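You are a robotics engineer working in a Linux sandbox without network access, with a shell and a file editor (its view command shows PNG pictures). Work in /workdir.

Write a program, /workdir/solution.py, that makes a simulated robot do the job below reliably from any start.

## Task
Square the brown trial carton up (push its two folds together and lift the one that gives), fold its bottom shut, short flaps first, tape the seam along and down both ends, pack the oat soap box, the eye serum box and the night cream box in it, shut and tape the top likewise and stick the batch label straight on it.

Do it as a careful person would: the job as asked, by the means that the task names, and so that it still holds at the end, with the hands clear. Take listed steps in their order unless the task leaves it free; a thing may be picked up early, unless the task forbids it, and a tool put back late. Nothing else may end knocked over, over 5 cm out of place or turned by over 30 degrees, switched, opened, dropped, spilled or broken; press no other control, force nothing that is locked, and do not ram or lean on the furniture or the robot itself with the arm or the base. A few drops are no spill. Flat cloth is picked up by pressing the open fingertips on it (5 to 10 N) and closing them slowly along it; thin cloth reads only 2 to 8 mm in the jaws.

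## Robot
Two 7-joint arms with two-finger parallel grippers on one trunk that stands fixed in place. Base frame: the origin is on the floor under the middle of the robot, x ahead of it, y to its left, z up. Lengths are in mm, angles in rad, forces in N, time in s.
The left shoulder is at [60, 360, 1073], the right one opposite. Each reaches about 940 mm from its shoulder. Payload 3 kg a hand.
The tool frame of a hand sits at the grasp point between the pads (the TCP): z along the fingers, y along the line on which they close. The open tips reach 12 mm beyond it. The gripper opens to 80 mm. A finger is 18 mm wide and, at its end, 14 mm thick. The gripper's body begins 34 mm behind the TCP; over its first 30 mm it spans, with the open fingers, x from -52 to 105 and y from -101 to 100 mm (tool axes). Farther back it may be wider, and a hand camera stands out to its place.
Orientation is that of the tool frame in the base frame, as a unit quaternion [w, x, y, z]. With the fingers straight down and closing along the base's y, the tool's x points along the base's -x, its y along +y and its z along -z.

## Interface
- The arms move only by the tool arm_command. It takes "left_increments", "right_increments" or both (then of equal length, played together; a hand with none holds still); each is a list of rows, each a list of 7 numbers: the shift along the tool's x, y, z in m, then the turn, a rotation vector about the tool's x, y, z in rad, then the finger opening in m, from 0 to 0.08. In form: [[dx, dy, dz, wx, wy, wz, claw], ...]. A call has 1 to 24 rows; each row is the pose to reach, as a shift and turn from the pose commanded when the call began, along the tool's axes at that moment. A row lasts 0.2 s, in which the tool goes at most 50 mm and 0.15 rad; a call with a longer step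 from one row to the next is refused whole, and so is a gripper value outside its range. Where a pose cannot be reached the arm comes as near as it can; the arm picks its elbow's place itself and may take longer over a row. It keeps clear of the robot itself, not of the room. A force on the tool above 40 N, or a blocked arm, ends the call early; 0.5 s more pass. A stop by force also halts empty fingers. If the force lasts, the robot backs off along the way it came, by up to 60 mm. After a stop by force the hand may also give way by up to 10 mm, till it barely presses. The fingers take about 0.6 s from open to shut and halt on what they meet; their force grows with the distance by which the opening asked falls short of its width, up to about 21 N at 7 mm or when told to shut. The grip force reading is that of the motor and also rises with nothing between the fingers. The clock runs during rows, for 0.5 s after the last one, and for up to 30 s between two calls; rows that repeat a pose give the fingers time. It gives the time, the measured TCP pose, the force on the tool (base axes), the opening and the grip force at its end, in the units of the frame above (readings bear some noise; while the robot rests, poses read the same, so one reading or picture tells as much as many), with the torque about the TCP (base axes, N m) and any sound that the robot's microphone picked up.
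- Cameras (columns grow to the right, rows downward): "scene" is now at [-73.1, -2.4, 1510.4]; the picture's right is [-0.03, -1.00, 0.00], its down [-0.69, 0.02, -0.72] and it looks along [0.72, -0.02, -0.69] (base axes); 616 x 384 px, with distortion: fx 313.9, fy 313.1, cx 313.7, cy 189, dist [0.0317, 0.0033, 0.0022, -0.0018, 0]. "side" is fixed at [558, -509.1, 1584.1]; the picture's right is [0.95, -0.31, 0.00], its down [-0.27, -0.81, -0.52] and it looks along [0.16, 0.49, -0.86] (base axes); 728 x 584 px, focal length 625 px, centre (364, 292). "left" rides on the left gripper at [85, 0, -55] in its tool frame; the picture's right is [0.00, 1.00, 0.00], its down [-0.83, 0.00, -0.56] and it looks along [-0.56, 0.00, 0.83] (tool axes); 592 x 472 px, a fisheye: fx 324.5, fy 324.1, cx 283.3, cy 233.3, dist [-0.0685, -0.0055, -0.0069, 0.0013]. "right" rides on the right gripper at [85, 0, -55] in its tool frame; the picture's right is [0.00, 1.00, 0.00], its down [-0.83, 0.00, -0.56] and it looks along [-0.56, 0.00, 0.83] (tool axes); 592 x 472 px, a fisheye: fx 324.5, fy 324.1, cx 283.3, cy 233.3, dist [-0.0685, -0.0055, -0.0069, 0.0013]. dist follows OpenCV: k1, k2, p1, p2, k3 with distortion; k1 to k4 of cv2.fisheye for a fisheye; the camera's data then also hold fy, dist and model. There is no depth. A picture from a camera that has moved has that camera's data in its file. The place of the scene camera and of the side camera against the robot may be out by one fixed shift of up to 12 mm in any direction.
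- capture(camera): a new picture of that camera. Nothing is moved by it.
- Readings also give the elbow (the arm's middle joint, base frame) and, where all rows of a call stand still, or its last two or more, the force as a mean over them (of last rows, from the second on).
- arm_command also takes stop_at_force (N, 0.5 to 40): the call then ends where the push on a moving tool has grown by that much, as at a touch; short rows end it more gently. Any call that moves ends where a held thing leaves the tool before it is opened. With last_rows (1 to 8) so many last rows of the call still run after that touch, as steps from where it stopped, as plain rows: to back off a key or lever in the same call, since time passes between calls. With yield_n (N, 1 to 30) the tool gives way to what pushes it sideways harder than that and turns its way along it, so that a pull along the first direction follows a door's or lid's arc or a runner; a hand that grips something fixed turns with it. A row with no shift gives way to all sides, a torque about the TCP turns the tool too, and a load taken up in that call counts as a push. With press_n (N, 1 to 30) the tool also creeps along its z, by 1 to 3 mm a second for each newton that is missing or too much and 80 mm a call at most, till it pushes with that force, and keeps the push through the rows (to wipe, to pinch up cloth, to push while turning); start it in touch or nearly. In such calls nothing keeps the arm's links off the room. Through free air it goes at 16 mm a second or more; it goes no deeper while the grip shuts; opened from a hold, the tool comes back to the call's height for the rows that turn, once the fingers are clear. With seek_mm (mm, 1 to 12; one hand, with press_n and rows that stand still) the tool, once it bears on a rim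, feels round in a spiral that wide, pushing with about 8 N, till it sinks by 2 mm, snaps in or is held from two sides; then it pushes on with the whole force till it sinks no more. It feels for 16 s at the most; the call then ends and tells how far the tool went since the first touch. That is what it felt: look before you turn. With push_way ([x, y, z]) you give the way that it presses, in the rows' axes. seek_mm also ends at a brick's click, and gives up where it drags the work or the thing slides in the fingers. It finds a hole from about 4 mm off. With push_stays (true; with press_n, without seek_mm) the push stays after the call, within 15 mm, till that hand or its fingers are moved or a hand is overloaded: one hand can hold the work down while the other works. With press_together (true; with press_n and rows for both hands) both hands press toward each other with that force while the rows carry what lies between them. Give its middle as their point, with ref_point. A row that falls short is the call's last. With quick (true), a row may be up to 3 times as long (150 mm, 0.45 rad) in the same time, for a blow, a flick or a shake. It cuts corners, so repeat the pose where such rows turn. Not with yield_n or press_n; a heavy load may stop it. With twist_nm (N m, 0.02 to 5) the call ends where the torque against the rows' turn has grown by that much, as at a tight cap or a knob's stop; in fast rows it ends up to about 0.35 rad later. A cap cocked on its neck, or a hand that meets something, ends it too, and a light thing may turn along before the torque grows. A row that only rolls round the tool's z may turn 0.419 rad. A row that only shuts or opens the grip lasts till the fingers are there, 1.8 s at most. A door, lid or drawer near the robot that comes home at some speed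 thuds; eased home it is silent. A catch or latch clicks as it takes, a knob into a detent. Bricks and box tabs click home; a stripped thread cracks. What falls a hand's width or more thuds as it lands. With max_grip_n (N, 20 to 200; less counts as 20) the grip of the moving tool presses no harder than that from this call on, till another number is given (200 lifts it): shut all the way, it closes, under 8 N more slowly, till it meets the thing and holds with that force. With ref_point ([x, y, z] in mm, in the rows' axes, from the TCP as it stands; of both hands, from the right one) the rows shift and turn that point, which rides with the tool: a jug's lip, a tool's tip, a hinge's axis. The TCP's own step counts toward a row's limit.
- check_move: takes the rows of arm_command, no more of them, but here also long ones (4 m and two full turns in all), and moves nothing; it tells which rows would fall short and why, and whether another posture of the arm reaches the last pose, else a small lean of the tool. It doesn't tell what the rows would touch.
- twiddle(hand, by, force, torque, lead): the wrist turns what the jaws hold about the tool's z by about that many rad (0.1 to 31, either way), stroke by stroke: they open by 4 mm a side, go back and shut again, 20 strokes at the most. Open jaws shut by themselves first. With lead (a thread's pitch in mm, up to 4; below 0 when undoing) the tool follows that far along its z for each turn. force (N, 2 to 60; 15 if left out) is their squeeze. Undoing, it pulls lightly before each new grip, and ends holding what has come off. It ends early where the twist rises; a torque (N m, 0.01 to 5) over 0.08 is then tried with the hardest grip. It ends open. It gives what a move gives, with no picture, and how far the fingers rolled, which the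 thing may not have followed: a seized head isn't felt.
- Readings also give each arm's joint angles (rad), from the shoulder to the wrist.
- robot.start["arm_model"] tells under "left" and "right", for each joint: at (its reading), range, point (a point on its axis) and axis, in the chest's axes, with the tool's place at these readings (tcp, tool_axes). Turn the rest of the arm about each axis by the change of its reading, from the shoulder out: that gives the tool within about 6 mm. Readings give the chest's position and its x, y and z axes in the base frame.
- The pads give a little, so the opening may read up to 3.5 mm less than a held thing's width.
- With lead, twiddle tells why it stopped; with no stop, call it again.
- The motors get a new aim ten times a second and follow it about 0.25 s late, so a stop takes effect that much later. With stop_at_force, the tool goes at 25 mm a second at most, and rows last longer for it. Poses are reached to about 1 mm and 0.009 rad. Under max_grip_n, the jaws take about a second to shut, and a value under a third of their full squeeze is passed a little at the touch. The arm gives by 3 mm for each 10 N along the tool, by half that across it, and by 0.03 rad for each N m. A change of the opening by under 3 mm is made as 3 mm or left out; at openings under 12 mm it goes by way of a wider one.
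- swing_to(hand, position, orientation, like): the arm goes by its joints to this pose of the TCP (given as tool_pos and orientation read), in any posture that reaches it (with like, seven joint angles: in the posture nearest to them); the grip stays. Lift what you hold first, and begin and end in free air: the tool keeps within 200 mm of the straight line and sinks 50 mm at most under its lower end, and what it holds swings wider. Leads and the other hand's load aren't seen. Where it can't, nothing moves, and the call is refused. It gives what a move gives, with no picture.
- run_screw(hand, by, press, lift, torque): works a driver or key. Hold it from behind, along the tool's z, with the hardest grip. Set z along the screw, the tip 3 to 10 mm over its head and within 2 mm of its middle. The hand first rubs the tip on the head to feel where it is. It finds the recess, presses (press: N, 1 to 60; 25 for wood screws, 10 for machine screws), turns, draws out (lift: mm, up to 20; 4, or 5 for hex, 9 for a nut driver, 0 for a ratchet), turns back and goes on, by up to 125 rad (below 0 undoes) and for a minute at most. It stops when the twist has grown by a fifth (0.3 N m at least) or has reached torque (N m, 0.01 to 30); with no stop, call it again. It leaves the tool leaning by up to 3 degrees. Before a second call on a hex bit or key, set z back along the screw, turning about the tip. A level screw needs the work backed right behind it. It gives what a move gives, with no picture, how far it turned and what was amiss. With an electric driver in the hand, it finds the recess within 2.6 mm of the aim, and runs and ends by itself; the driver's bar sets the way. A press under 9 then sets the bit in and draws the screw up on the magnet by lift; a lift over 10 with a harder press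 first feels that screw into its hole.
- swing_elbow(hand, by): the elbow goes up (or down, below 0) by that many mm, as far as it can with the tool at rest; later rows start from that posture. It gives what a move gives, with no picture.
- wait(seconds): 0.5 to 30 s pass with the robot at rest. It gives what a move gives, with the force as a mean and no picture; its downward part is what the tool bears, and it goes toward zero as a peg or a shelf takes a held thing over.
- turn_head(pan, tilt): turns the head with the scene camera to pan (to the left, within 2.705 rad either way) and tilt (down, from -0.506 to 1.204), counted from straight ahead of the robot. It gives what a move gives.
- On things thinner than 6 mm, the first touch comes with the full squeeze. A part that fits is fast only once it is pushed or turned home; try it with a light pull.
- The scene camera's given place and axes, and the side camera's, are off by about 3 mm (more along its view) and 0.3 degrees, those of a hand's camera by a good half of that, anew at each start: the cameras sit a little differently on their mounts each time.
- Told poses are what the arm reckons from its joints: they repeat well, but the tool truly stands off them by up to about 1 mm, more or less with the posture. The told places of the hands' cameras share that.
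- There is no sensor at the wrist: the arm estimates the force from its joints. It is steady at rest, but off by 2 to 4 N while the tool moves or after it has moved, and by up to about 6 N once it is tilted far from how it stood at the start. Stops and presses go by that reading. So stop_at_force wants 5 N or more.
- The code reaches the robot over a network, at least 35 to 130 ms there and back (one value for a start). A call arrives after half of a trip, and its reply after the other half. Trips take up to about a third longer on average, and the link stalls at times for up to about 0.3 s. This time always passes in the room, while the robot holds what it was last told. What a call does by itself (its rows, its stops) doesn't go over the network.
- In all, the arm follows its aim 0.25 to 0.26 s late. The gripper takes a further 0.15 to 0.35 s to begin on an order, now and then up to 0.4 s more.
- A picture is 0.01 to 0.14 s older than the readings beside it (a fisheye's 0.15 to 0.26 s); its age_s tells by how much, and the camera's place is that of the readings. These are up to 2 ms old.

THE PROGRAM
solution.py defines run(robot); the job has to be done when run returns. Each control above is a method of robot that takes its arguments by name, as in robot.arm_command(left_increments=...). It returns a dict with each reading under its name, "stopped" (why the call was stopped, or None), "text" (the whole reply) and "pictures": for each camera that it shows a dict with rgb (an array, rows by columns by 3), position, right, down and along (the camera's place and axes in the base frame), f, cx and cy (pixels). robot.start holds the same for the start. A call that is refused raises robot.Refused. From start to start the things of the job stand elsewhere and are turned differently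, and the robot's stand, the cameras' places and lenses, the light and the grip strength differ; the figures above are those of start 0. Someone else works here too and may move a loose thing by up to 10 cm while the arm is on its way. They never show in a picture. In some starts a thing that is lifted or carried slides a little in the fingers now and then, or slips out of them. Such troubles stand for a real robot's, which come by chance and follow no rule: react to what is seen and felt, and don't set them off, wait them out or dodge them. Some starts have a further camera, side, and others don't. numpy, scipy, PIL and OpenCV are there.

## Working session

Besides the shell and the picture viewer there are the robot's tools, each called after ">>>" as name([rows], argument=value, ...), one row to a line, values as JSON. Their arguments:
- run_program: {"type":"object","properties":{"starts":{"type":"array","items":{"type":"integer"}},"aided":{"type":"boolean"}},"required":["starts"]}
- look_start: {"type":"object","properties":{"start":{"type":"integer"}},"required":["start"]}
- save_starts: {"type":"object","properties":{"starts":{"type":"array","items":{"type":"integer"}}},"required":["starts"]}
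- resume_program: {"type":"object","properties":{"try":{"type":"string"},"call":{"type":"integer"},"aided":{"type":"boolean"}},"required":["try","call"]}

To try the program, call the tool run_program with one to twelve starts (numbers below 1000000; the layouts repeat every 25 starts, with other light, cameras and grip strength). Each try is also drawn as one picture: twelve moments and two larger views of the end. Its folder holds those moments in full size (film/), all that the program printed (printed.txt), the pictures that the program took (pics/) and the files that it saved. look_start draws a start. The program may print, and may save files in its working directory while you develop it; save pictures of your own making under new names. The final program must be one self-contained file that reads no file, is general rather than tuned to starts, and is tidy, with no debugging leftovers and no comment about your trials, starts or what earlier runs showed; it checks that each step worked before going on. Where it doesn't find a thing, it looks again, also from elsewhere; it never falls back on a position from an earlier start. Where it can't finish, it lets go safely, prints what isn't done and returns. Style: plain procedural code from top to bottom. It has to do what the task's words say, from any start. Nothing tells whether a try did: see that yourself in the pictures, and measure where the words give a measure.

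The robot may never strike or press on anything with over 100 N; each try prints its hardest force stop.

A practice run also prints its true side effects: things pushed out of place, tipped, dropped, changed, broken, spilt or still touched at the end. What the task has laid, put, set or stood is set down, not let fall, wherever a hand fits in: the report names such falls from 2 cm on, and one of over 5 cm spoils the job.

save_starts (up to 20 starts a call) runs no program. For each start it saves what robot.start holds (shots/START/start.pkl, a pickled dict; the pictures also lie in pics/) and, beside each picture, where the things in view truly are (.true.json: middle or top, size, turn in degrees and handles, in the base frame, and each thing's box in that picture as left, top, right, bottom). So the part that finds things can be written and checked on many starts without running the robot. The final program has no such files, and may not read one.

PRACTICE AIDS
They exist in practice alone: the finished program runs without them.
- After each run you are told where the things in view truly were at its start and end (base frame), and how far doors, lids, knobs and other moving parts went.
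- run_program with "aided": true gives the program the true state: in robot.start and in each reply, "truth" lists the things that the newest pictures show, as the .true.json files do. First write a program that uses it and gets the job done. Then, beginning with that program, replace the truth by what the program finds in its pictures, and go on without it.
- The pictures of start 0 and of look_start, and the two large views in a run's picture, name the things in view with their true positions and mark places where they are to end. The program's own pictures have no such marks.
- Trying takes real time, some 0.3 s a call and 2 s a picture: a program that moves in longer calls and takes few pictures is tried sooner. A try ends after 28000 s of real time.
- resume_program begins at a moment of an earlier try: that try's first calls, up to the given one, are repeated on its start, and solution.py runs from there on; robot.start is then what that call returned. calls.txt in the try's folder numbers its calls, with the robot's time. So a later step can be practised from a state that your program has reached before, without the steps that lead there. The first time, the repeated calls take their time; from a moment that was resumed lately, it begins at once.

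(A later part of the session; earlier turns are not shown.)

```bash
cd /workdir/src; cat b_vision.py c_boxes.py
```

```text
# ---------------------------------------------------------------- seeing

def project(picture, points):
    """Pixel places (column, row) of points, and whether they lie in the picture."""
    d = points - picture["position"]
    x, y, z = d @ picture["right"], d @ picture["down"], d @ picture["along"]
    k = picture.get("dist", np.zeros(5))
    if picture.get("model") == "fisheye":
        r = np.maximum(np.hypot(x, y), 1e-9)
        a = np.minimum(np.arctan2(r, z), 1.4)
        scale = a * (1 + k[0] * a**2 + k[1] * a**4 + k[2] * a**6 + k[3] * a**8) / r
        u, v = x * scale, y * scale
        clear = (a < 0.93) & (v < 0.24)      # inside the lens's circle and above the hand's own fingers
    else:
        x, y = np.clip(x / np.maximum(z, 1e-3), -3, 3), np.clip(y / np.maximum(z, 1e-3), -3, 3)
        r2 = x * x + y * y
        scale = 1 + k[0] * r2 + k[1] * r2**2 + k[4] * r2**3
        u = x * scale + 2 * k[2] * x * y + k[3] * (r2 + 2 * x * x)
        v = y * scale + k[2] * (r2 + 2 * y * y) + 2 * k[3] * x * y
        clear = z > 0
    column, row = picture["f"] * u + picture["cx"], picture.get("fy", picture["f"]) * v + picture["cy"]
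    rows, columns = picture["rgb"].shape[:2]
    return column, row, clear & (column >= 1) & (column < columns - 2) & (row >= 1) & (row < rows - 2)


def colours_at(picture, points):
    column, row, seen = project(picture, points)
    return cv2.remap(picture["rgb"], column.astype(np.float32), row.astype(np.float32), cv2.INTER_LINEAR), seen


def snapshot(camera):
    """A new picture, with the colour that the grey table has in it."""
    if camera != "scene":
        pause(0.5)
    picture = dict(S["robot"].capture(camera=camera)["pictures"][camera])
    if camera == "right":
        picture["position"] = picture["position"] - S["aim"]["right"][1] @ S["camera error"]
    return with_grey(picture)


def with_grey(picture):
    xs, ys = np.meshgrid(np.arange(610, 900, 4.0), np.arange(-550, 850, 4.0))
    rgb, seen = colours_at(picture, np.dstack([xs, ys, np.full_like(xs, TABLE)]))
    rgb = rgb[seen & (rgb.min(2) > 70)].astype(float)
    tint = 1 - rgb.min(1) / rgb.max(1)
    dull = rgb[tint <= np.percentile(tint, 10) + 0.08] if len(rgb) > 200 else np.full((1, 3), 150.0)
    picture["grey"] = np.median(dull, axis=0)
    return picture


def chart(picture, origin, across, along, size, grain):
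    """The picture redrawn on a plane round origin: columns run across, rows along, grain mm to a cell."""
    us, vs = [np.arange(-half, half + grain / 2, grain) for half in size]
    points = origin + us[None, :, None] * across + vs[:, None, None] * along
    rgb, seen = colours_at(picture, points)
    rgb = (cv2.GaussianBlur(rgb.astype(np.float32), (0, 0), 0.8) + 4) / (picture["grey"] + 4)
    return {"eye": vec(*picture["position"]), "points": points, "seen": seen, "grain": grain, "across": across,
            "along": along, "light": rgb.mean(2), "red": np.log(rgb[..., 0] / rgb[..., 1]),
            "yellow": np.log(rgb[..., 1] / rgb[..., 2])}


def from_above(picture, middle, size, grain, z=TABLE):
    """A chart of the level plane z, round the place where middle shows against that plane."""
    eye = vec(*picture["position"])
    return chart(picture, eye + (middle - eye) * (z - eye[2]) / (middle[2] - eye[2]), X, Y, size, grain)


def tinted(view, colour):
    red, yellow, lit = view["red"], view["yellow"], view["seen"] & (view["light"] > 0.16)
    return lit & {"brown": (red * 0.5 + yellow * 0.87 > 0.22) & (yellow > 0.15) & (red > 0.05),
                  "orange": (red > 0.2) & (red - 0.5 * yellow > 0.1) & (yellow > 0.08),
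                  "teal": (red < -0.2) & (yellow > 0.3 * red),
                  "purple": (yellow < -0.17) & (red > 0.06),
                  "blue": (yellow < -0.12) & (red < -0.07) & (yellow < 0.45 * red),
                  "pale": (np.hypot(red, yellow) > 0.09) & (view["light"] > 1.05),
                  "grey": np.hypot(red, yellow) < 0.15,
                  "white": (np.hypot(red, yellow) < 0.2) & (view["light"] > 1.2)}[colour]


def patches(view, mask, join=0.0, least=100.0):
    """The parts of a mask, largest first; those less than join apart count as one."""
    mask = cv2.morphologyEx(mask.astype(np.uint8), cv2.MORPH_OPEN, np.ones((2, 2), np.uint8))
    size = 2 * int(join / view["grain"] / 2) + 1
    count, labels = cv2.connectedComponents(
        cv2.dilate(mask, cv2.getStructuringElement(cv2.MORPH_ELLIPSE, (size, size))))
    areas = np.bincount(labels[mask > 0], minlength=count) * view["grain"] ** 2
    return [(labels == k) & (mask > 0) for k in np.argsort(-areas) if k and areas[k] >= least]


def filled(mask):
    """The convex outline of a mask, filled."""
    hull = cv2.convexHull(cv2.findNonZero(mask.astype(np.uint8)))
    return cv2.fillConvexPoly(np.zeros(mask.shape, np.uint8), hull, 1) > 0


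def raised(view, point, z):
    """Where the line of sight through a point of a chart passes the height z."""
    return view["eye"] + (point - view["eye"]) * (z - view["eye"][2]) / (point[2] - view["eye"][2])


def shadow(view, parts):
    """The cells of a chart that convex parts, each given by its corners, would hide."""
    eye, corner = view["eye"], view["points"][0, 0]
    normal = np.cross(view["across"], view["along"])
    image = np.zeros(view["seen"].shape, np.uint8)
    for part in parts:
        d = part - eye
        d = eye - corner + d * ((corner - eye) @ normal / (d @ normal))[:, None]
        cells = np.clip(np.column_stack([d @ view["across"], d @ view["along"]]) / view["grain"], -9000, 9000)
        cv2.fillConvexPoly(image, cv2.convexHull(np.round(cells * 16).astype(np.int32)), 255, cv2.LINE_AA, 4)
    return cv2.erode(image, np.ones((3, 3), np.uint8)) / np.float32(510) + image / np.float32(510)


def fit(view, mask, trusted, shape, guess, blurs=(12, 5, 2)):
    """The numbers for which shape(*numbers) best covers a mask, and the share of the two that then agrees."""
    numbers, target = vec(*guess), mask.astype(np.float32)
    for blur in blurs:
        def misfit(values):
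            return cv2.GaussianBlur((shadow(view, shape(*values)) - target) * trusted, (0, 0),
                                    blur / view["grain"])[::2, ::2].ravel()
        for _ in range(8):
            now = misfit(numbers)
            slopes = np.column_stack([(misfit(numbers + d) - now) / 0.7 for d in 0.7 * np.eye(len(numbers))])
            change = -np.linalg.solve(slopes.T @ slopes + 1e-3 * np.eye(len(numbers)), slopes.T @ now)
            numbers += change / max(1.0, np.abs(change).max() / (2 * blur))
            if np.abs(change).max() < 0.04 * blur:
                break
    drawn = shadow(view, shape(*numbers)) > 0.5
    return numbers, (drawn & mask & trusted).sum() / max(1, ((drawn | mask) & trusted).sum())


def block(x, y, yaw, size, bottom=TABLE):
    """The corners of an upright block."""
    return np.array([vec(x, y, bottom + c * size[2]) + heading(yaw) * a * size[0] + heading(yaw + 90) * b * size[1]
                     for a in (-0.5, 0.5) for b in (-0.5, 0.5) for c in (0, 1)])


def over_table(view, margin=8.0):
    points = view["points"]
    return view["seen"] & (points[..., 0] > S["front"] + margin) & (points[..., 1] > S["edge"] + margin)


def look_down(hand, p, height, way=180.0):
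    """A picture of the hand's camera from above p, or from as near to there as the arm reaches."""
    travel(hand, drawn_in(hand, (level(p, height), facing(way))), height)
    return snapshot(hand)


def overview(picture):
    return chart(picture, vec(760, 150, TABLE), X, Y, (300, 800), 3.0)


def table_edges(picture):
    """The x of the table's front edge and the y of its right edge."""
    view = overview(picture)
    bare = tinted(view, "grey") & (view["light"] > 0.6)
    xs, ys = view["points"][0, :, 0], view["points"][:, 0, 1]
    rise = np.cumsum(bare[(ys > -330) & (ys < 620)].mean(0)[::-1] - 0.22)[::-1]
    front = xs[np.argmax(rise)]
    rise = np.cumsum(bare[ys < 0][:, (xs > front + 20) & (xs < front + 300)].mean(1)[::-1] - 0.4)[::-1]
    return front, ys[np.argmax(rise)]


def spot_box(picture, name):
    """Roughly where a box lies, from a picture of the whole table; None if it does not show."""
    colour, size = BOXES[name]
    view = overview(picture)
    mask = tinted(view, colour) & over_table(view, -10) & (view["points"][..., 0] < 990)
    found = [raised(view, view["points"][part].mean(0), TABLE + 0.8 * size[2]) for part in patches(view, mask, 30, 400)]
    found = [p for p in found if p[1] < S["edge"] + 750]
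    return found[0] if found else None


def locate_box(picture, name, near):
    """A box as (middle of its foot, azimuth of its length, size as it lies); None if it does not show in full."""
    colour, (length, width, height) = BOXES[name]
    view = from_above(picture, level(near, TABLE + height), (200, 200), 1.25)
    found = patches(view, tinted(view, colour) & over_table(view, -30), 36, 300)
    if not found:
        return None
    parts = cv2.connectedComponents((found[0] | tinted(view, "pale")).astype(np.uint8))[1]
    mask = filled(np.isin(parts, parts[found[0]]))
    middle = raised(view, view["points"][mask].mean(0), TABLE + height / 2)
    (_, _), (a, b), slant = cv2.minAreaRect(cv2.findNonZero(mask.astype(np.uint8)))
    tries = []
    for size, doubt in (((length, width, height), 0.0), ((length, height, width), 0.03)):
        for more in (0, 45, 90, 135) if length == width else (90 * (a < b),):
            (x, y, yaw), share = fit(view, mask, view["seen"], lambda x, y, yaw: [block(x, y, yaw, size)],
                                     (*middle[:2], slant + more), (5, 2))
            if view["seen"][shadow(view, [block(x, y, yaw, size)]) > 0.5].mean() > 0.9:
                tries.append((share - doubt, (vec(x, y, TABLE), yaw, size)))
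        if tries and max(share for share, _ in tries) > 0.9:
            break
    share, box = max(tries, key=lambda result: result[0], default=(0, None))
    return box if share > 0.8 else None


def carton_mask(view, near, within):
    """The brown patch that is the carton, with its holes and slits closed."""
    around = np.linalg.norm(view["points"][..., :2] - near[:2], axis=2) < within
    brown = (tinted(view, "brown") & over_table(view) & around).astype(np.uint8)
    size = 2 * int(4 / view["grain"]) + 1
    brown = cv2.morphologyEx(brown, cv2.MORPH_CLOSE, np.ones((size, size), np.uint8))
    found = patches(view, brown, 0, 8000)
    if not found:
        return None
    outline = cv2.findContours(found[0].astype(np.uint8), cv2.RETR_EXTERNAL, cv2.CHAIN_APPROX_SIMPLE)[0]
    return cv2.drawContours(np.zeros(brown.shape, np.uint8), outline, -1, 1, -1) > 0


def locate_flat(picture):
    """The middle of the flat carton and the azimuth from its right fold to its left; None if it does not show."""
    view = overview(picture)
    mask = carton_mask(view, vec(720, S["edge"] + 550), 520)
    if mask is None:
        return None
    middle = view["points"][mask].mean(0)
    slant = wrap(cv2.minAreaRect(cv2.findNonZero(mask.astype(np.uint8)))[2], 90) + 90
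    view = chart(picture, middle, X, Y, (230, 260), 2.0)
    mask = carton_mask(view, middle, 260)
    if mask is None:
        return None
    size = (FLAT, WALL + 2 * FLAP - 1, 8)
    (x, y, yaw), share = fit(view, mask, over_table(view), lambda x, y, yaw: [block(x, y, yaw, size)],
                             (*middle[:2], slant))
    return (vec(x, y, TABLE), yaw) if share > 0.9 else None


def look_from(hand, eye, way=0.0, tilt=-21.0):
    """A picture taken with the hand's camera at eye; by default it looks straight down."""
    r = facing(way, tilt)
    pose = drawn_in(hand, (eye - r @ vec(85, 0, -55), r))
    travel(hand, pose, max(pose[0][2] - 60, S["clear"]))
    return snapshot(hand)


def fit_carton(picture, corners, guess):
    """Fits the outline of corners(x, y, ...) to that of the carton against the bare table, as fit() does."""
    view = chart(picture, vec(720, guess[1], TABLE), X, Y, (180, 380), 1.6)
    trusted = over_table(view, 14) & (view["points"][..., 0] < 872) & (view["points"][..., 1] > S["edge"] + 115)
    found = patches(view, tinted(view, "brown") & trusted, 8, 8000)
    if not found:
        return guess, 0.0
    mask = filled(found[0])
    middle = raised(view, view["points"][mask].mean(0), corners(*guess)[:, 2].max() - 20)
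    start = guess[:2] if np.linalg.norm(middle[:2] - guess[:2]) < 45 else middle[:2]
    numbers, share = fit(view, mask, trusted, lambda *values: [corners(*values)], (*start, *guess[2:]), (24, 10, 4, 2))
    print("    fit", numbers, round(share, 3))  #DEV
    return numbers, share


def lying_tube(x, y, yaw, angle):
    """The corners of the open carton on its side, its end walls at an angle to the table."""
    lean = (WIDTH * cos(angle) / 2) * heading(yaw)
    bottom = block(x, y, yaw, (LENGTH + CARD - 1, WALL + 2 * FLAP - 4, 0))
    return np.vstack([bottom + lean, bottom - lean + UP * (WIDTH * sin(angle) + CARD)])


def lying_carton(x, y, yaw):
    """The corners of the carton on its side, with its bottom shut and its open top toward the robot."""
    return block(*(vec(x, y, 0) + (FLAP - CARD) / 2 * heading(yaw + 90))[:2], yaw,
                 (LENGTH + CARD, WALL + FLAP + 1, WIDTH + CARD))


def standing_carton(x, y, yaw, hinge, long, short):
    """The corners of the carton on one end, with the long and short flaps at its other end bent in by these angles."""
    return np.vstack([block(x, y, yaw, (LENGTH + CARD, WIDTH + CARD, hinge - TABLE)),
                      block(x, y, yaw, (LENGTH - 1, WIDTH + CARD - 2 * FLAP * sin(long), 0), hinge + FLAP * cos(long)),
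                      block(x, y, yaw, (LENGTH + CARD - 2 * FLAP * sin(short), WIDTH - 5, 0), hinge - 4 + FLAP * cos(short))])


def tape_shows(picture, middle, across, along, reach):
    """Whether a band on both sides of a line is redder than the card beside it, up to reach from the middle."""
    view = chart(picture, middle, across, along, (56, reach), 2.0)
    beside = np.median(np.hstack([view["red"][:, :9], view["red"][:, -9:]]), axis=1)
    bands = np.minimum(view["red"][:, 21:24].mean(1), view["red"][:, 33:36].mean(1))
    print(f"    tape seen {view['seen'].mean():.2f} min {(bands - beside).min():.2f} med {np.median(bands - beside):.2f}")  #DEV
    return np.mean(bands - beside > 0.05) > 0.92


def blue_parts(x, y, yaw):
    """The corners of the tape gun's handle and hub; (x, y) is where the hand takes the handle."""
    hub = vec(x, y, TABLE + 55) + 88 * heading(yaw) + 25.5 * heading(yaw + 90)
    return [block(*(vec(x, y, 0) - 37 * heading(yaw))[:2], yaw, (127, 21, 30), TABLE + 16),
            np.array([hub + 36 * heading(way) for way in range(0, 360, 20)])]


def locate_gun(picture):
    """Where the tape gun's handle is to be taken, and its azimuth toward the roll; None if it does not show."""
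    view = chart(picture, vec(750, S["edge"] + 900, TABLE + 50), X, Y, (260, 380), 1.25)
    mask = tinted(view, "blue")
    parts = [filled(part) for part in patches(view, mask, 4, 1500)[:4]]
    for hub, handle in itertools.permutations(parts, 2):
        p, q = view["points"][hub].mean(0), view["points"][handle].mean(0)
        stretch = [max(size) / min(size) for size in (cv2.minAreaRect(cv2.findNonZero(part.astype(np.uint8)))[1]
                                                      for part in (hub, handle))]
        if stretch[0] < 1.6 < stretch[1] and 100 < np.linalg.norm(p - q) < 160:
            yaw = azimuth(p - q) - 11.5
            (x, y, yaw), share = fit(view, hub | handle, view["seen"], blue_parts,
                                     (*(q + 37 * heading(yaw))[:2], yaw), (5, 2))
            print("    gun", vec(x, y, yaw), round(share, 2), true("blue tape gun"))  #DEV
            if share > 0.6:
                return vec(x, y, TABLE), yaw
    return None


def label_in(view, way):
    """The middle of the label in a level chart and the azimuth of its blue end, which is roughly way; or None."""
    for part in patches(view, tinted(view, "white"), 0, 2000)[:4]:
        outline = cv2.findContours(part.astype(np.uint8), cv2.RETR_EXTERNAL, cv2.CHAIN_APPROX_SIMPLE)[0]
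        solid = cv2.drawContours(np.zeros(part.shape, np.uint8), outline, -1, 1, -1)
        mask = cv2.morphologyEx(solid, cv2.MORPH_OPEN, cv2.getStructuringElement(cv2.MORPH_ELLIPSE, (13, 13))) > 0
        if mask.any():
            _, (a, b), slant = cv2.minAreaRect(cv2.findNonZero(mask.astype(np.uint8)))
            *middle, z = view["points"][filled(mask)].mean(0)
            (x, y, yaw), share = fit(view, filled(mask), view["seen"], lambda x, y, yaw: [block(x, y, yaw, (100, 76, 0), z)],
                                     (*middle, way + wrap(slant + 90 * (a < b) - way, 180)), (4, 2))
            print("    white", vec(x, y, yaw), round(share, 2), true("batch label"))  #DEV
            if share > 0.85:
                return vec(x, y, z) + 7 * heading(yaw), yaw
    return None


def locate_label(picture):
    """The middle of the label on its feeder and the azimuth from its free end inward; None if it does not show."""
    return label_in(chart(picture, vec(700, S["edge"] + 870, FEEDER_TOP), X, Y, (220, 220), 1.0), 0.0)


# ---------------------------------------------------------------- the three boxes

def survey():
    """Finds the table's edges and, roughly, the boxes."""
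    rest(*HANDS)
    S["last"] = S["robot"].turn_head(pan=0.0, tilt=0.8)
    picture = snapshot("scene")
    S["front"], S["edge"] = table_edges(picture)
    need(480 < S["front"] < 680 and S["edge"] < -250, "the table's edges were not found")
    print("   table", S["front"], S["edge"])  #DEV
    for name, (_, size) in BOXES.items():
        near = spot_box(picture, name)
        if near is not None:
            S["boxes"][name] = level(near, TABLE), 0.0, size


def note_box(picture, name, near):
    box = locate_box(picture, name, near)
    if box is not None:
        S["boxes"][name] = box
    print("    box", name, box and (box[0][:2], round(box[1]), box[2][1]), "true", true(name))  #DEV
    return box


def find_box(name):
    """Looks for a box where it was last, then where the head sees it, then all over the table's right part."""
    sweep = [vec(x, S["edge"] + y, TABLE) for y in (120, 300, 480) for x in (660, 820)]
    for near in [S["boxes"].get(name, [None])[0], "head", *sweep]:
        if isinstance(near, str):
            rest("right")
            near = spot_box(snapshot("scene"), name)
        if near is not None and note_box(look_down("right", near, S["clear"]), name, near):
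            return S["boxes"][name]
    raise RuntimeError(f"the {name} was not found")


def other_boxes(name):
    carton = [(*S["carton"], (LENGTH, WIDTH + 100, 178))] if "carton" in S else []
    return [box for other, box in S["boxes"].items() if other != name] + carton


def opening_for(box):
    return min(80.0, box[2][1] + 24)


def clearance(name, pose):
    """The room that the open right hand has at a pose, to the table and to the other boxes."""
    points = hand_points(pose, opening_for(S["boxes"][name]))
    return min(room(points, other_boxes(name)), 2 * (points[:, 2].min() - TABLE))


def grasps(name):
    """Ways to take a box across its width, the handiest first, as (pose, the same pose with the pads upright)."""
    p, yaw, size = S["boxes"][name]
    found = []
    for way, tilt, aside, off in itertools.product(yaw + np.arange(0, 360, 90 if size[0] == size[1] else 180),
                                                   range(-40, 31, 10), range(-18, 19, 6), (0, -0.25, 0.25)):
        at = p + UP * (size[2] - 9 + 0.1 * abs(tilt)) + heading(way) * off * size[0]
        pose = at, turned(heading(way), aside) @ facing(way, tilt)
        if can_take("right", pose) and can_take("right", drawn_back(pose, 110)):
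            spare = clearance(name, pose)
            cost = abs(tilt) / 4 + abs(aside) + 24 * abs(off) + abs(roll_of("right", pose)[0]) / 30
            found += [(cost + 3 * max(0, 12 - spare), pose, (at, facing(way, tilt)))] * int(spare > 2)
    return [(pose, upright) for _, pose, upright in sorted(found, key=lambda entry: entry[0])]


def holds_box(name):
    return abs(gap("right") - S["boxes"][name][2][1] + 1.5) < 4.5


def take_box(name, choose):
    """Picks a box up with the grasp that choose() names. Returns what choose() planned, or None if it failed."""
    box = S["boxes"][name]
    for _ in range(3):
        plan = choose(name)
        if plan is None:
            return None
        travel("right", drawn_back(plan[0], 110), S["clear"], claw=opening_for(box))
        before, box = box, note_box(snapshot("right"), name, box[0])
        if box is None:
            return None
        if np.linalg.norm(box[0] - before[0]) < 15 and abs(wrap(box[1] - before[1], 90)) < 10:
            break
    plan = choose(name)
    if plan is None:
        return None
    travel("right", drawn_back(plan[0], 60), 0, step=20)
    if not feel("right", plan[0][0], 7):
        attempt({"right": [plan[0]]}, claw=box[2][1] - 7)
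        if holds_box(name) and not attempt({"right": [(plan[0][0] + 48 * UP, plan[0][1])]}, step=12):
            if holds_box(name):
                print("    grip", S["last"]["right_gripper_force"])  #DEV
                S["held"]["right"] = name, plan[0]
                return plan
    release_box(name)
    return None


def release_box(name):
    S["held"]["right"] = None
    move("right", claw=opening_for(S["boxes"][name]))
    move("right", drawn_back(S["aim"]["right"], 110)[0], step=25)


def outward(p):
    """The azimuth from the right shoulder to a place. A hand that tilts along it need not spin its wrist."""
    return azimuth(p - shoulder("right"))


def parking(name):
    """A grasp for a box and the pose that sets it down in a row along the table's right edge."""
    p, yaw, size = S["boxes"][name]
    body = lattice(-size[0] / 2, size[0] / 2, -size[1] / 2, size[1] / 2, 0, size[2])
    places = [vec(x, S["edge"] + 62, TABLE) for x in np.arange(S["front"] + 65, 930, 10)]
    places = sorted((place for place in places if room(body + place, other_boxes(name)) > 18),
                    key=lambda place: abs(place[0] - S["front"] - PARKED[name]))
    for pose, (at, upright) in grasps(name):
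        way = azimuth(upright[:, 0])
        for place in places:
            for turn in (turned(UP, outward(place) + 180 - way), turned(UP, outward(place) - way)):
                put = place + turn @ (at - p), turn @ upright
                if can_take("right", put) and clearance(name, put) > 8:
                    return pose, put, place
    return None


def park_box(name):
    """Moves a box to the row along the table's right edge. Tells whether it lies there."""
    plan = take_box(name, parking)
    if plan:
        _, put, place = plan
        print("    park", name, plan[0][0], "lean", plan[0][1][:, 2] * 57, "->", place)  #DEV
        if not attempt({"right": route("right", (put[0] + 15 * UP, put[1]), put[0][2] + 48)}, step=25):
            attempt({"right": [(put[0] - 2 * UP, put[1])]}, step=5, stop_at_force=6)
            S["boxes"][name] = place, outward(place), S["boxes"][name][2]
        release_box(name)
    p, yaw, size = note_box(snapshot("right"), name, S["boxes"][name][0]) or find_box(name)
    return abs(p[1] - S["edge"] - 62) < 15 and abs(wrap(yaw - outward(p), 90 if size[0] == size[1] else 180)) < 15


def park_boxes():
    """Sets the boxes aside, so that the carton has room."""
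    for name in BOXES:
        find_box(name)
    waiting = sorted(BOXES, key=lambda name: S["boxes"][name][0][1])
    for _ in range(12):
        name = waiting.pop(0)
        if not park_box(name):
            waiting.append(name)
        if not waiting:
            return rest("right")
    raise RuntimeError("the boxes could not be set aside")
```

```bash
cd /workdir/src; cat e_tape.py z_run.py
```

```text
# ---------------------------------------------------------------- the tape gun

def find_left(what, locate, near):
    """Looks for the gun or the label with the left hand: where it is expected, where the head sees it, elsewhere."""
    for near in [near, "head", *[vec(x, S["edge"] + y, TABLE) for y in (1020, 880) for x in (720, 620)]]:
        if isinstance(near, str):
            rest("left")
            near = (locate(snapshot("scene")) or [None])[0]
        found = None if near is None else locate(look_down("left", near, 980))
        if found:
            return found
    raise RuntimeError(f"the {what} was not found")


def find_label():
    S["label"] = find_left("batch label", locate_label, S.get("label", [None])[0])
    p, yaw = S["label"]
    S["feeder"] = level(p + 14 * heading(yaw), TABLE), yaw, (144, 118, FEEDER_TOP - TABLE)
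    return p, yaw


def find_gun():
    S["gun"] = find_left("tape gun", locate_gun, S.get("gun", [None])[0])
    return S["gun"]


def on_handle(gun, z, tilt=COCKED):
    return level(gun[0], z), facing(gun[1] + 180, tilt)


def holds_gun():
    return 17 < gap("left") < 27


def drag_gun(goal):
    """Nips the top of the gun's handle, with the hand above the feeder, and draws the gun over the table."""
    travel("left", on_handle(S["gun"], TABLE + 130, 0), 930, claw=44)
    feel("left", on_handle(S["gun"], TABLE + 48)[0])
    attempt({"left": [S["aim"]["left"]]}, claw=0)
    show("nip", "left")  #DEV
    if 15 < gap("left") < 38 and not attempt({"left": [on_handle(goal, S["aim"]["left"][0][2], 0)]}, step=6, turn=0.04):
        S["gun"] = goal
    move("left", claw=44)
    shift("left", 50 * UP, step=20)


def gun_room(gun):
    """The room that the gun, and the hand deep on its handle, have to the feeder and the carton."""
    p, r = on_handle(gun, TABLE + TIP, 0)
    points = np.vstack([hand_points(on_handle(gun, p[2]), 40), p + lattice(-203, -30, -45, 80, -30, 10) @ r.T])
    return room(points, [S["feeder"], (*S["carton"], (LENGTH, WIDTH, 230))])


def free_place(gun):
    """The nearest place of the gun in which the hand gets down round its handle."""
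    for _, x, y in sorted((np.hypot(x, y), x, y) for x in range(-150, 151, 10) for y in range(-150, 151, 10)):
        place = gun[0] + vec(x, y, 0), gun[1]
        further = place[0] + 15 * unit(place[0] - shoulder("left")), gun[1]
        if place[0][0] > S["front"] + 60 and in_reach("left", on_handle(further, TABLE + TIP)) and gun_room(place) > 14:
            return place
    raise RuntimeError("there is no room for the hand round the tape gun's handle")


def gun_ready():
    """The way from above the table to where the gun waits, upright and clear of the carton."""
    return [(vec(690, 460, 1050), facing(190)), (vec(690, 340, 1110), axes(-Y, UP + 0.5 * X))]


def lift_gun(gun):
    """Shuts the hand on the handle and lifts the gun a little. Tells whether it holds."""
    for claw in (28, 19, 0):
        attempt({"left": [S["aim"]["left"]]}, claw=claw)
    return holds_gun() and not attempt({"left": [on_handle(gun, TABLE + 40)]}, step=6) and holds_gun()


def take_gun():
    """Takes the gun deep in the left hand, with the palm on its handle."""
    find_label()
    for _ in range(6):
        gun = find_gun()
        S.setdefault("gun home", gun)
        grasp = on_handle(gun, TABLE + TIP + 1.7)
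        if gun_room(gun) < 6 or not in_reach("left", grasp):
            drag_gun(free_place(gun))
            continue
        travel("left", on_handle(gun, TABLE + 90), 930, claw=40)
        if not feel("left", grasp[0] + 6 * UP):
            attempt({"left": [grasp]}, step=1.2)
            show("deep", "left")  #DEV
            if lift_gun(gun):
                S["held"]["left"], S["cocked"] = "gun", COCKED
                gun_in_hand()  #DEV
                follow({"left": [on_handle(gun, 900)]}, step=12)
                if DROP: return  #DEV
                return follow({"left": route("left", gun_ready()[0], 1000) + gun_ready()[1:]}, step=30, turn=0.1)
        move("left", claw=40)
        move("left", *on_handle(gun, TABLE + 100), step=20)
    raise RuntimeError("the tape gun could not be picked up")


def lay_gun_down():
    """Lays the gun down near where it was at first, but with room for the hand."""
    gun = S["gun"] = free_place(S["gun home"])
    high = [drawn_in("left", (level(p, 1200), r)) for p, r in (S["aim"]["left"], gun_ready()[1])]
    follow({"left": [*high, *gun_ready()[::-1], on_handle(gun, 900), on_handle(gun, TABLE + 100)]}, step=30, turn=0.1)
    follow({"left": [on_handle(gun, TABLE + 35)]}, step=12)
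    attempt({"left": [on_handle(gun, TABLE + TIP + 2.6)]}, step=2)
    move("left", claw=40)
    S["held"]["left"] = None
    shift("left", 90 * UP, step=20)


def return_gun():
    """Draws the gun back to where it lay at first."""
    home = S["gun home"]
    for _ in range(4):
        p, yaw = find_gun()
        if np.linalg.norm(p - home[0]) < 20 and abs(wrap(yaw - home[1])) < 8:
            return
        drag_gun((home[0] + 6 * heading(home[1] + 90), home[1]))
    raise RuntimeError("the tape gun is not back in its place")


# ---------------------------------------------------------------- taping

def on_carton(along, across, z):
    """A point given along and across the seam, from the carton's middle."""
    middle, yaw = S["carton"]
    return level(middle + along * heading(yaw) + across * heading(yaw + 90), z)


def rolling(along, z, lean, twist=0.0, across=0.0):
    """The pose that has the axle of the gun's roller over the seam and the gun leaning ahead by an angle.

    The hand leans by twist more than the gun, which so is pried round in the jaws and pressed against a wall.
    """
    ahead = heading(S["carton"][1])
    r = axes(np.cross(ahead, UP), ahead * sin(lean) + UP * cos(lean))
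    return on_carton(along, across, z) - r @ ROLLER, r @ turned(UP, -SAG * sin(lean) - twist) @ turned(Y, -S["cocked"])


def astride(z):
    """The pose that has the open right fingertips on both long flaps, at the near end of the seam."""
    return by_tip(on_carton(-78, 0, z), facing(S["carton"][1] + 180, 8))


def at_the_side(z):
    """The pose that has the right fingertips near the hinge of the right flap, with the hand clear of the gun."""
    return by_tip(on_carton(0, -57, z), facing(S["carton"][1] - 100, 45))


def roll(*stops, step=5):
    """Takes the roller through stops, each as for rolling(), as near as the arm reaches."""
    why = attempt({"left": [rolling(*stop) for stop in stops]}, step=step, turn=0.1)
    roller()  #DEV
    need(why in (None, "out of reach"), f"the tape gun was stopped ({why})")
    need(15 < gap("left") < 36, "the tape gun left the hand")


def roller_held_up():
    """By how much the roller is kept from the height asked, which tells how hard it presses."""
    is_at, asked = [p + r @ ROLLER for p, r in (measured("left"), S["aim"]["left"])]
    return is_at[2] - asked[2]


def leverage():
    """The moment in N m with which the gun tries to turn in the jaws."""
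    return vec(*S["last"]["left_moment"]) @ measured("left")[1][:, 2]


def pry(along, z, lean, moment, most):
    """Twists the hand till the roller presses on a wall with that moment, or the jaws or the wrist near their end."""
    idle = leverage()
    for twist in np.sign(moment) * np.arange(2, most + 1, 2):
        roll((along, z, lean, twist))
        if gap("left") > 25.4 or (leverage() - idle) / moment > 1 or S["last"]["left_joint angles"][6] > 2.02:
            break
    return twist


def roll_to_far_end(top, low):
    """Rolls on at the height low, then down the far wall, and raises the handle there till the blade cuts."""
    roll((END - 6, low - 3, 41), step=7)
    roll((END + 20, low, 48), (END + 20, top - 18, 51))
    twist = pry(END + 13, top - 18, 51, 0.8, 6)
    roll((END + 13, top - LEG, 51, twist), step=4)
    peek()  #DEV
    for lean in range(42, 21, -4):
        roll((END + 13, top - LEG, lean, twist))
        if "snap" in S["sounds"]:
            break
    roll((END + 25, top - LEG, lean), (END + 30, top - LEG + 10, 35), (END + 30, top + 60, 35), step=12)
    need("snap" in S["sounds"], "the tape was not cut")
    gun_in_hand()  #DEV


def touch_seam(top):
    """Lowers the roller on the seam. Returns the height at which it presses there.

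    Where the tape does not take, the gun has swung aside in the jaws, and the hand tries other leans.
    """
    for S["cocked"] in COCKED + vec(0, 3.5, -3.5, -7):
        roll((25, top + 22, 45), step=10)
        gun_in_hand()  #DEV
        S["sounds"] = []
        for z in np.arange(top + 12, top - 9, -4):
            roll((25, z, 45), step=4)
            if roller_held_up() > 2.5:
                break
        low = z + roller_held_up() - 6
        roll((27, low, 45), step=4)
        if "rip" in S["sounds"]:
            return low
        roll((25, top + 22, 45), step=10)
    raise RuntimeError("the tape does not take")


def tack_flaps(top):
    """Holds the long flaps down and tapes the far half of the seam, so that they stay shut by themselves.

    Returns the height at which the roller presses on the seam.
    """
    travel("right", astride(top + 90), top + 150, claw=70)
    follow({"right": [astride(top + 60), astride(top - 10)]}, step=8)
    show("hold", "right"); peek()  #DEV
    need(measured("right")[0][2] < top + TIP + 6, "the long flaps do not go down")
    follow({"left": [rolling(40, top + 110, 45, across=120), rolling(25, top + 50, 45)]}, turn=0.1)
    low = touch_seam(top)
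    roll_to_far_end(top, low)
    S["flaps"] = SHUT
    follow({"right": [astride(top + 50)]}, step=15)
    peek("tacked")  #DEV
    return low


def tape_seam(top, low):
    """Runs one strip up the near wall, along the seam and down the far wall."""
    travel("right", at_the_side(top + 50), top + 70, claw=0)
    follow({"right": [at_the_side(top - 5)]}, step=8)
    show("side", "right"); peek()  #DEV
    S["sounds"] = []
    roll((0, top + 60, 10), (-END - 28, top + 50, 10), step=40)
    roll((-END - 24, top - LEG, 15), step=15)
    twist = pry(-END - 13, top - LEG, 15, -1.15, 18)
    roll((-END - 13, top - 3, 15, twist), step=4)
    roll((-END - 12, top - 3, 15), (-END - 12, top + 15, 18), (-END + 6, top + 17, 41))
    roll((-END + 10, low + 2, 41), (0, low, 41))
    peek()  #DEV
    roll_to_far_end(top, low)
    follow({"right": [at_the_side(top + 50)]}, step=15)


def taped(hinge):
    """Looks at the seam and at both ends. Tells whether tape lies all along them."""
    find_carton(hinge, SHUT)
    yaw = S["carton"][1]
    good = tape_shows(snapshot("right"), on_carton(0, 0, hinge + 1.5), heading(yaw + 90), heading(yaw), END - 10)
    for hand, side in (("right", -1), ("left", 1)):
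        picture = look_from(hand, on_carton(side * 225, side * 100, hinge + 100), yaw + 128 - 90 * side, 14)
        good &= tape_shows(picture, on_carton(side * END, 0, hinge - 24), heading(yaw + 90), UP, 16)
        rest(hand)
    return good


def tape_shut(hinge):
    top = hinge + 1.5
    place_for_work(hinge, S["flaps"])
    take_gun()
    find_carton(hinge, S["flaps"])
    need(stands_at(work_place(), SLANT), "the carton has left its place")
    tape_seam(top, tack_flaps(top))
    lay_gun_down()
    rest(*HANDS)
    need(taped(hinge), "tape is missing on the seam or on an end")


# ---------------------------------------------------------------- the job

def begin(robot):
    S.update(robot=robot, last=robot.start, chest=vec(*robot.start["chest position"]), sounds=[], boxes={}, clear=940.0)
    S.update({"camera error": np.zeros(3), "held": dict.fromkeys(HANDS)})
    S["aim"] = {hand: measured(hand) for hand in HANDS}
    S["claw"] = dict.fromkeys(HANDS, 80.0)


def stand_back():
    """Lets go of the carton, puts back the gun or a box that a hand carries and takes the hands out of the way."""
    if S["held"]["left"] == "gun" and gap("left") < 15:
        S["held"]["left"] = None
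    if S["held"]["right"] and not holds_box(S["held"]["right"][0]):
        S["held"]["right"] = None
    if S["held"]["left"] == "gun":
        lay_gun_down()
    for hand in HANDS:
        p, r = S["aim"][hand]
        if not S["held"][hand]:
            attempt({hand: [(p, r)]}, claw=max(S["claw"][hand], 16))
        p = p - 25 * r[:, 2] * (r[2, 2] > -0.5 and not S["held"][hand])
        attempt({hand: [(p, r), (level(p, max(p[2] + 70, 1010)), r)]}, step=15)
    if S["held"]["right"]:
        name, (p, r) = S["held"]["right"]
        travel("right", (p + 40 * UP, r), 975, step=25)
        feel("right", p)
        release_box(name)
    rest(*HANDS)


def persist(step, *values):
    """Does a step; where it fails, the hands stand back and it is begun again, three times in all."""
    for tries_left in (2, 1, 0):
        try:
            return step(*values)
        except (RuntimeError, S["robot"].Refused) as trouble:
            print("    TROUBLE", step.__name__, trouble, D["n"]); peek("trouble")  #DEV
            if STRICT: raise KeyError  #DEV
            if not tries_left:
                raise
            stand_back()


def give_up():
    """Lets go of everything and takes the hands clear, as far as that can be done."""
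    try:
        stand_back()
        if S["held"]["left"] == "label":
            put_label_back()
            rest("left")
    except (RuntimeError, S["robot"].Refused) as trouble:
        print(f"The hands could not be taken clear: {trouble}.")


def run(robot):
    begin(robot)
    steps = [("find the table", survey),
             ("set the boxes aside", park_boxes),
             ("square the carton", square_carton),
             ("turn it bottom up", turn_bottom_up),
             ("open out its bottom", open_out, BOTTOM_UP),
             ("fold the bottom shut", fold_flaps, BOTTOM_UP),
             ("tape the bottom", tape_shut, BOTTOM_UP),
             ("slide the carton clear", place_in_the_open, BOTTOM_UP),
             ("turn it upright", turn_upright),
             ("open out its top", open_out, UPRIGHT),
             *[(f"pack the {name}", pack, name) for name in STOWED],
             ("fold the top shut", fold_flaps, UPRIGHT),
             ("tape the top", tape_shut, UPRIGHT),
             ("slide the carton clear", place_in_the_open, UPRIGHT),
             ("lay the label on", lay_label, UPRIGHT + 1.5),
             ("press the label down", press_label, UPRIGHT + 1.5),
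             ("put the tape gun back", return_gun),
             ("take the hands clear", rest, *HANDS)]
    for done, (_, step, *values) in enumerate(steps):
        if not FIRST <= done < LAST: continue  #DEV
        mark(f"s{done}"); print(f"STEP {done} {_} @{D['n']} t={S['last']['time_s']:.0f}")  #DEV
        try:
            persist(step, *values)
        except (RuntimeError, robot.Refused) as trouble:
            print(f"Stopped: {trouble}. Not done: {', '.join(what for what, *_ in steps[done:])}.")
            return give_up()
    print("The carton is packed, taped and labelled.")
```

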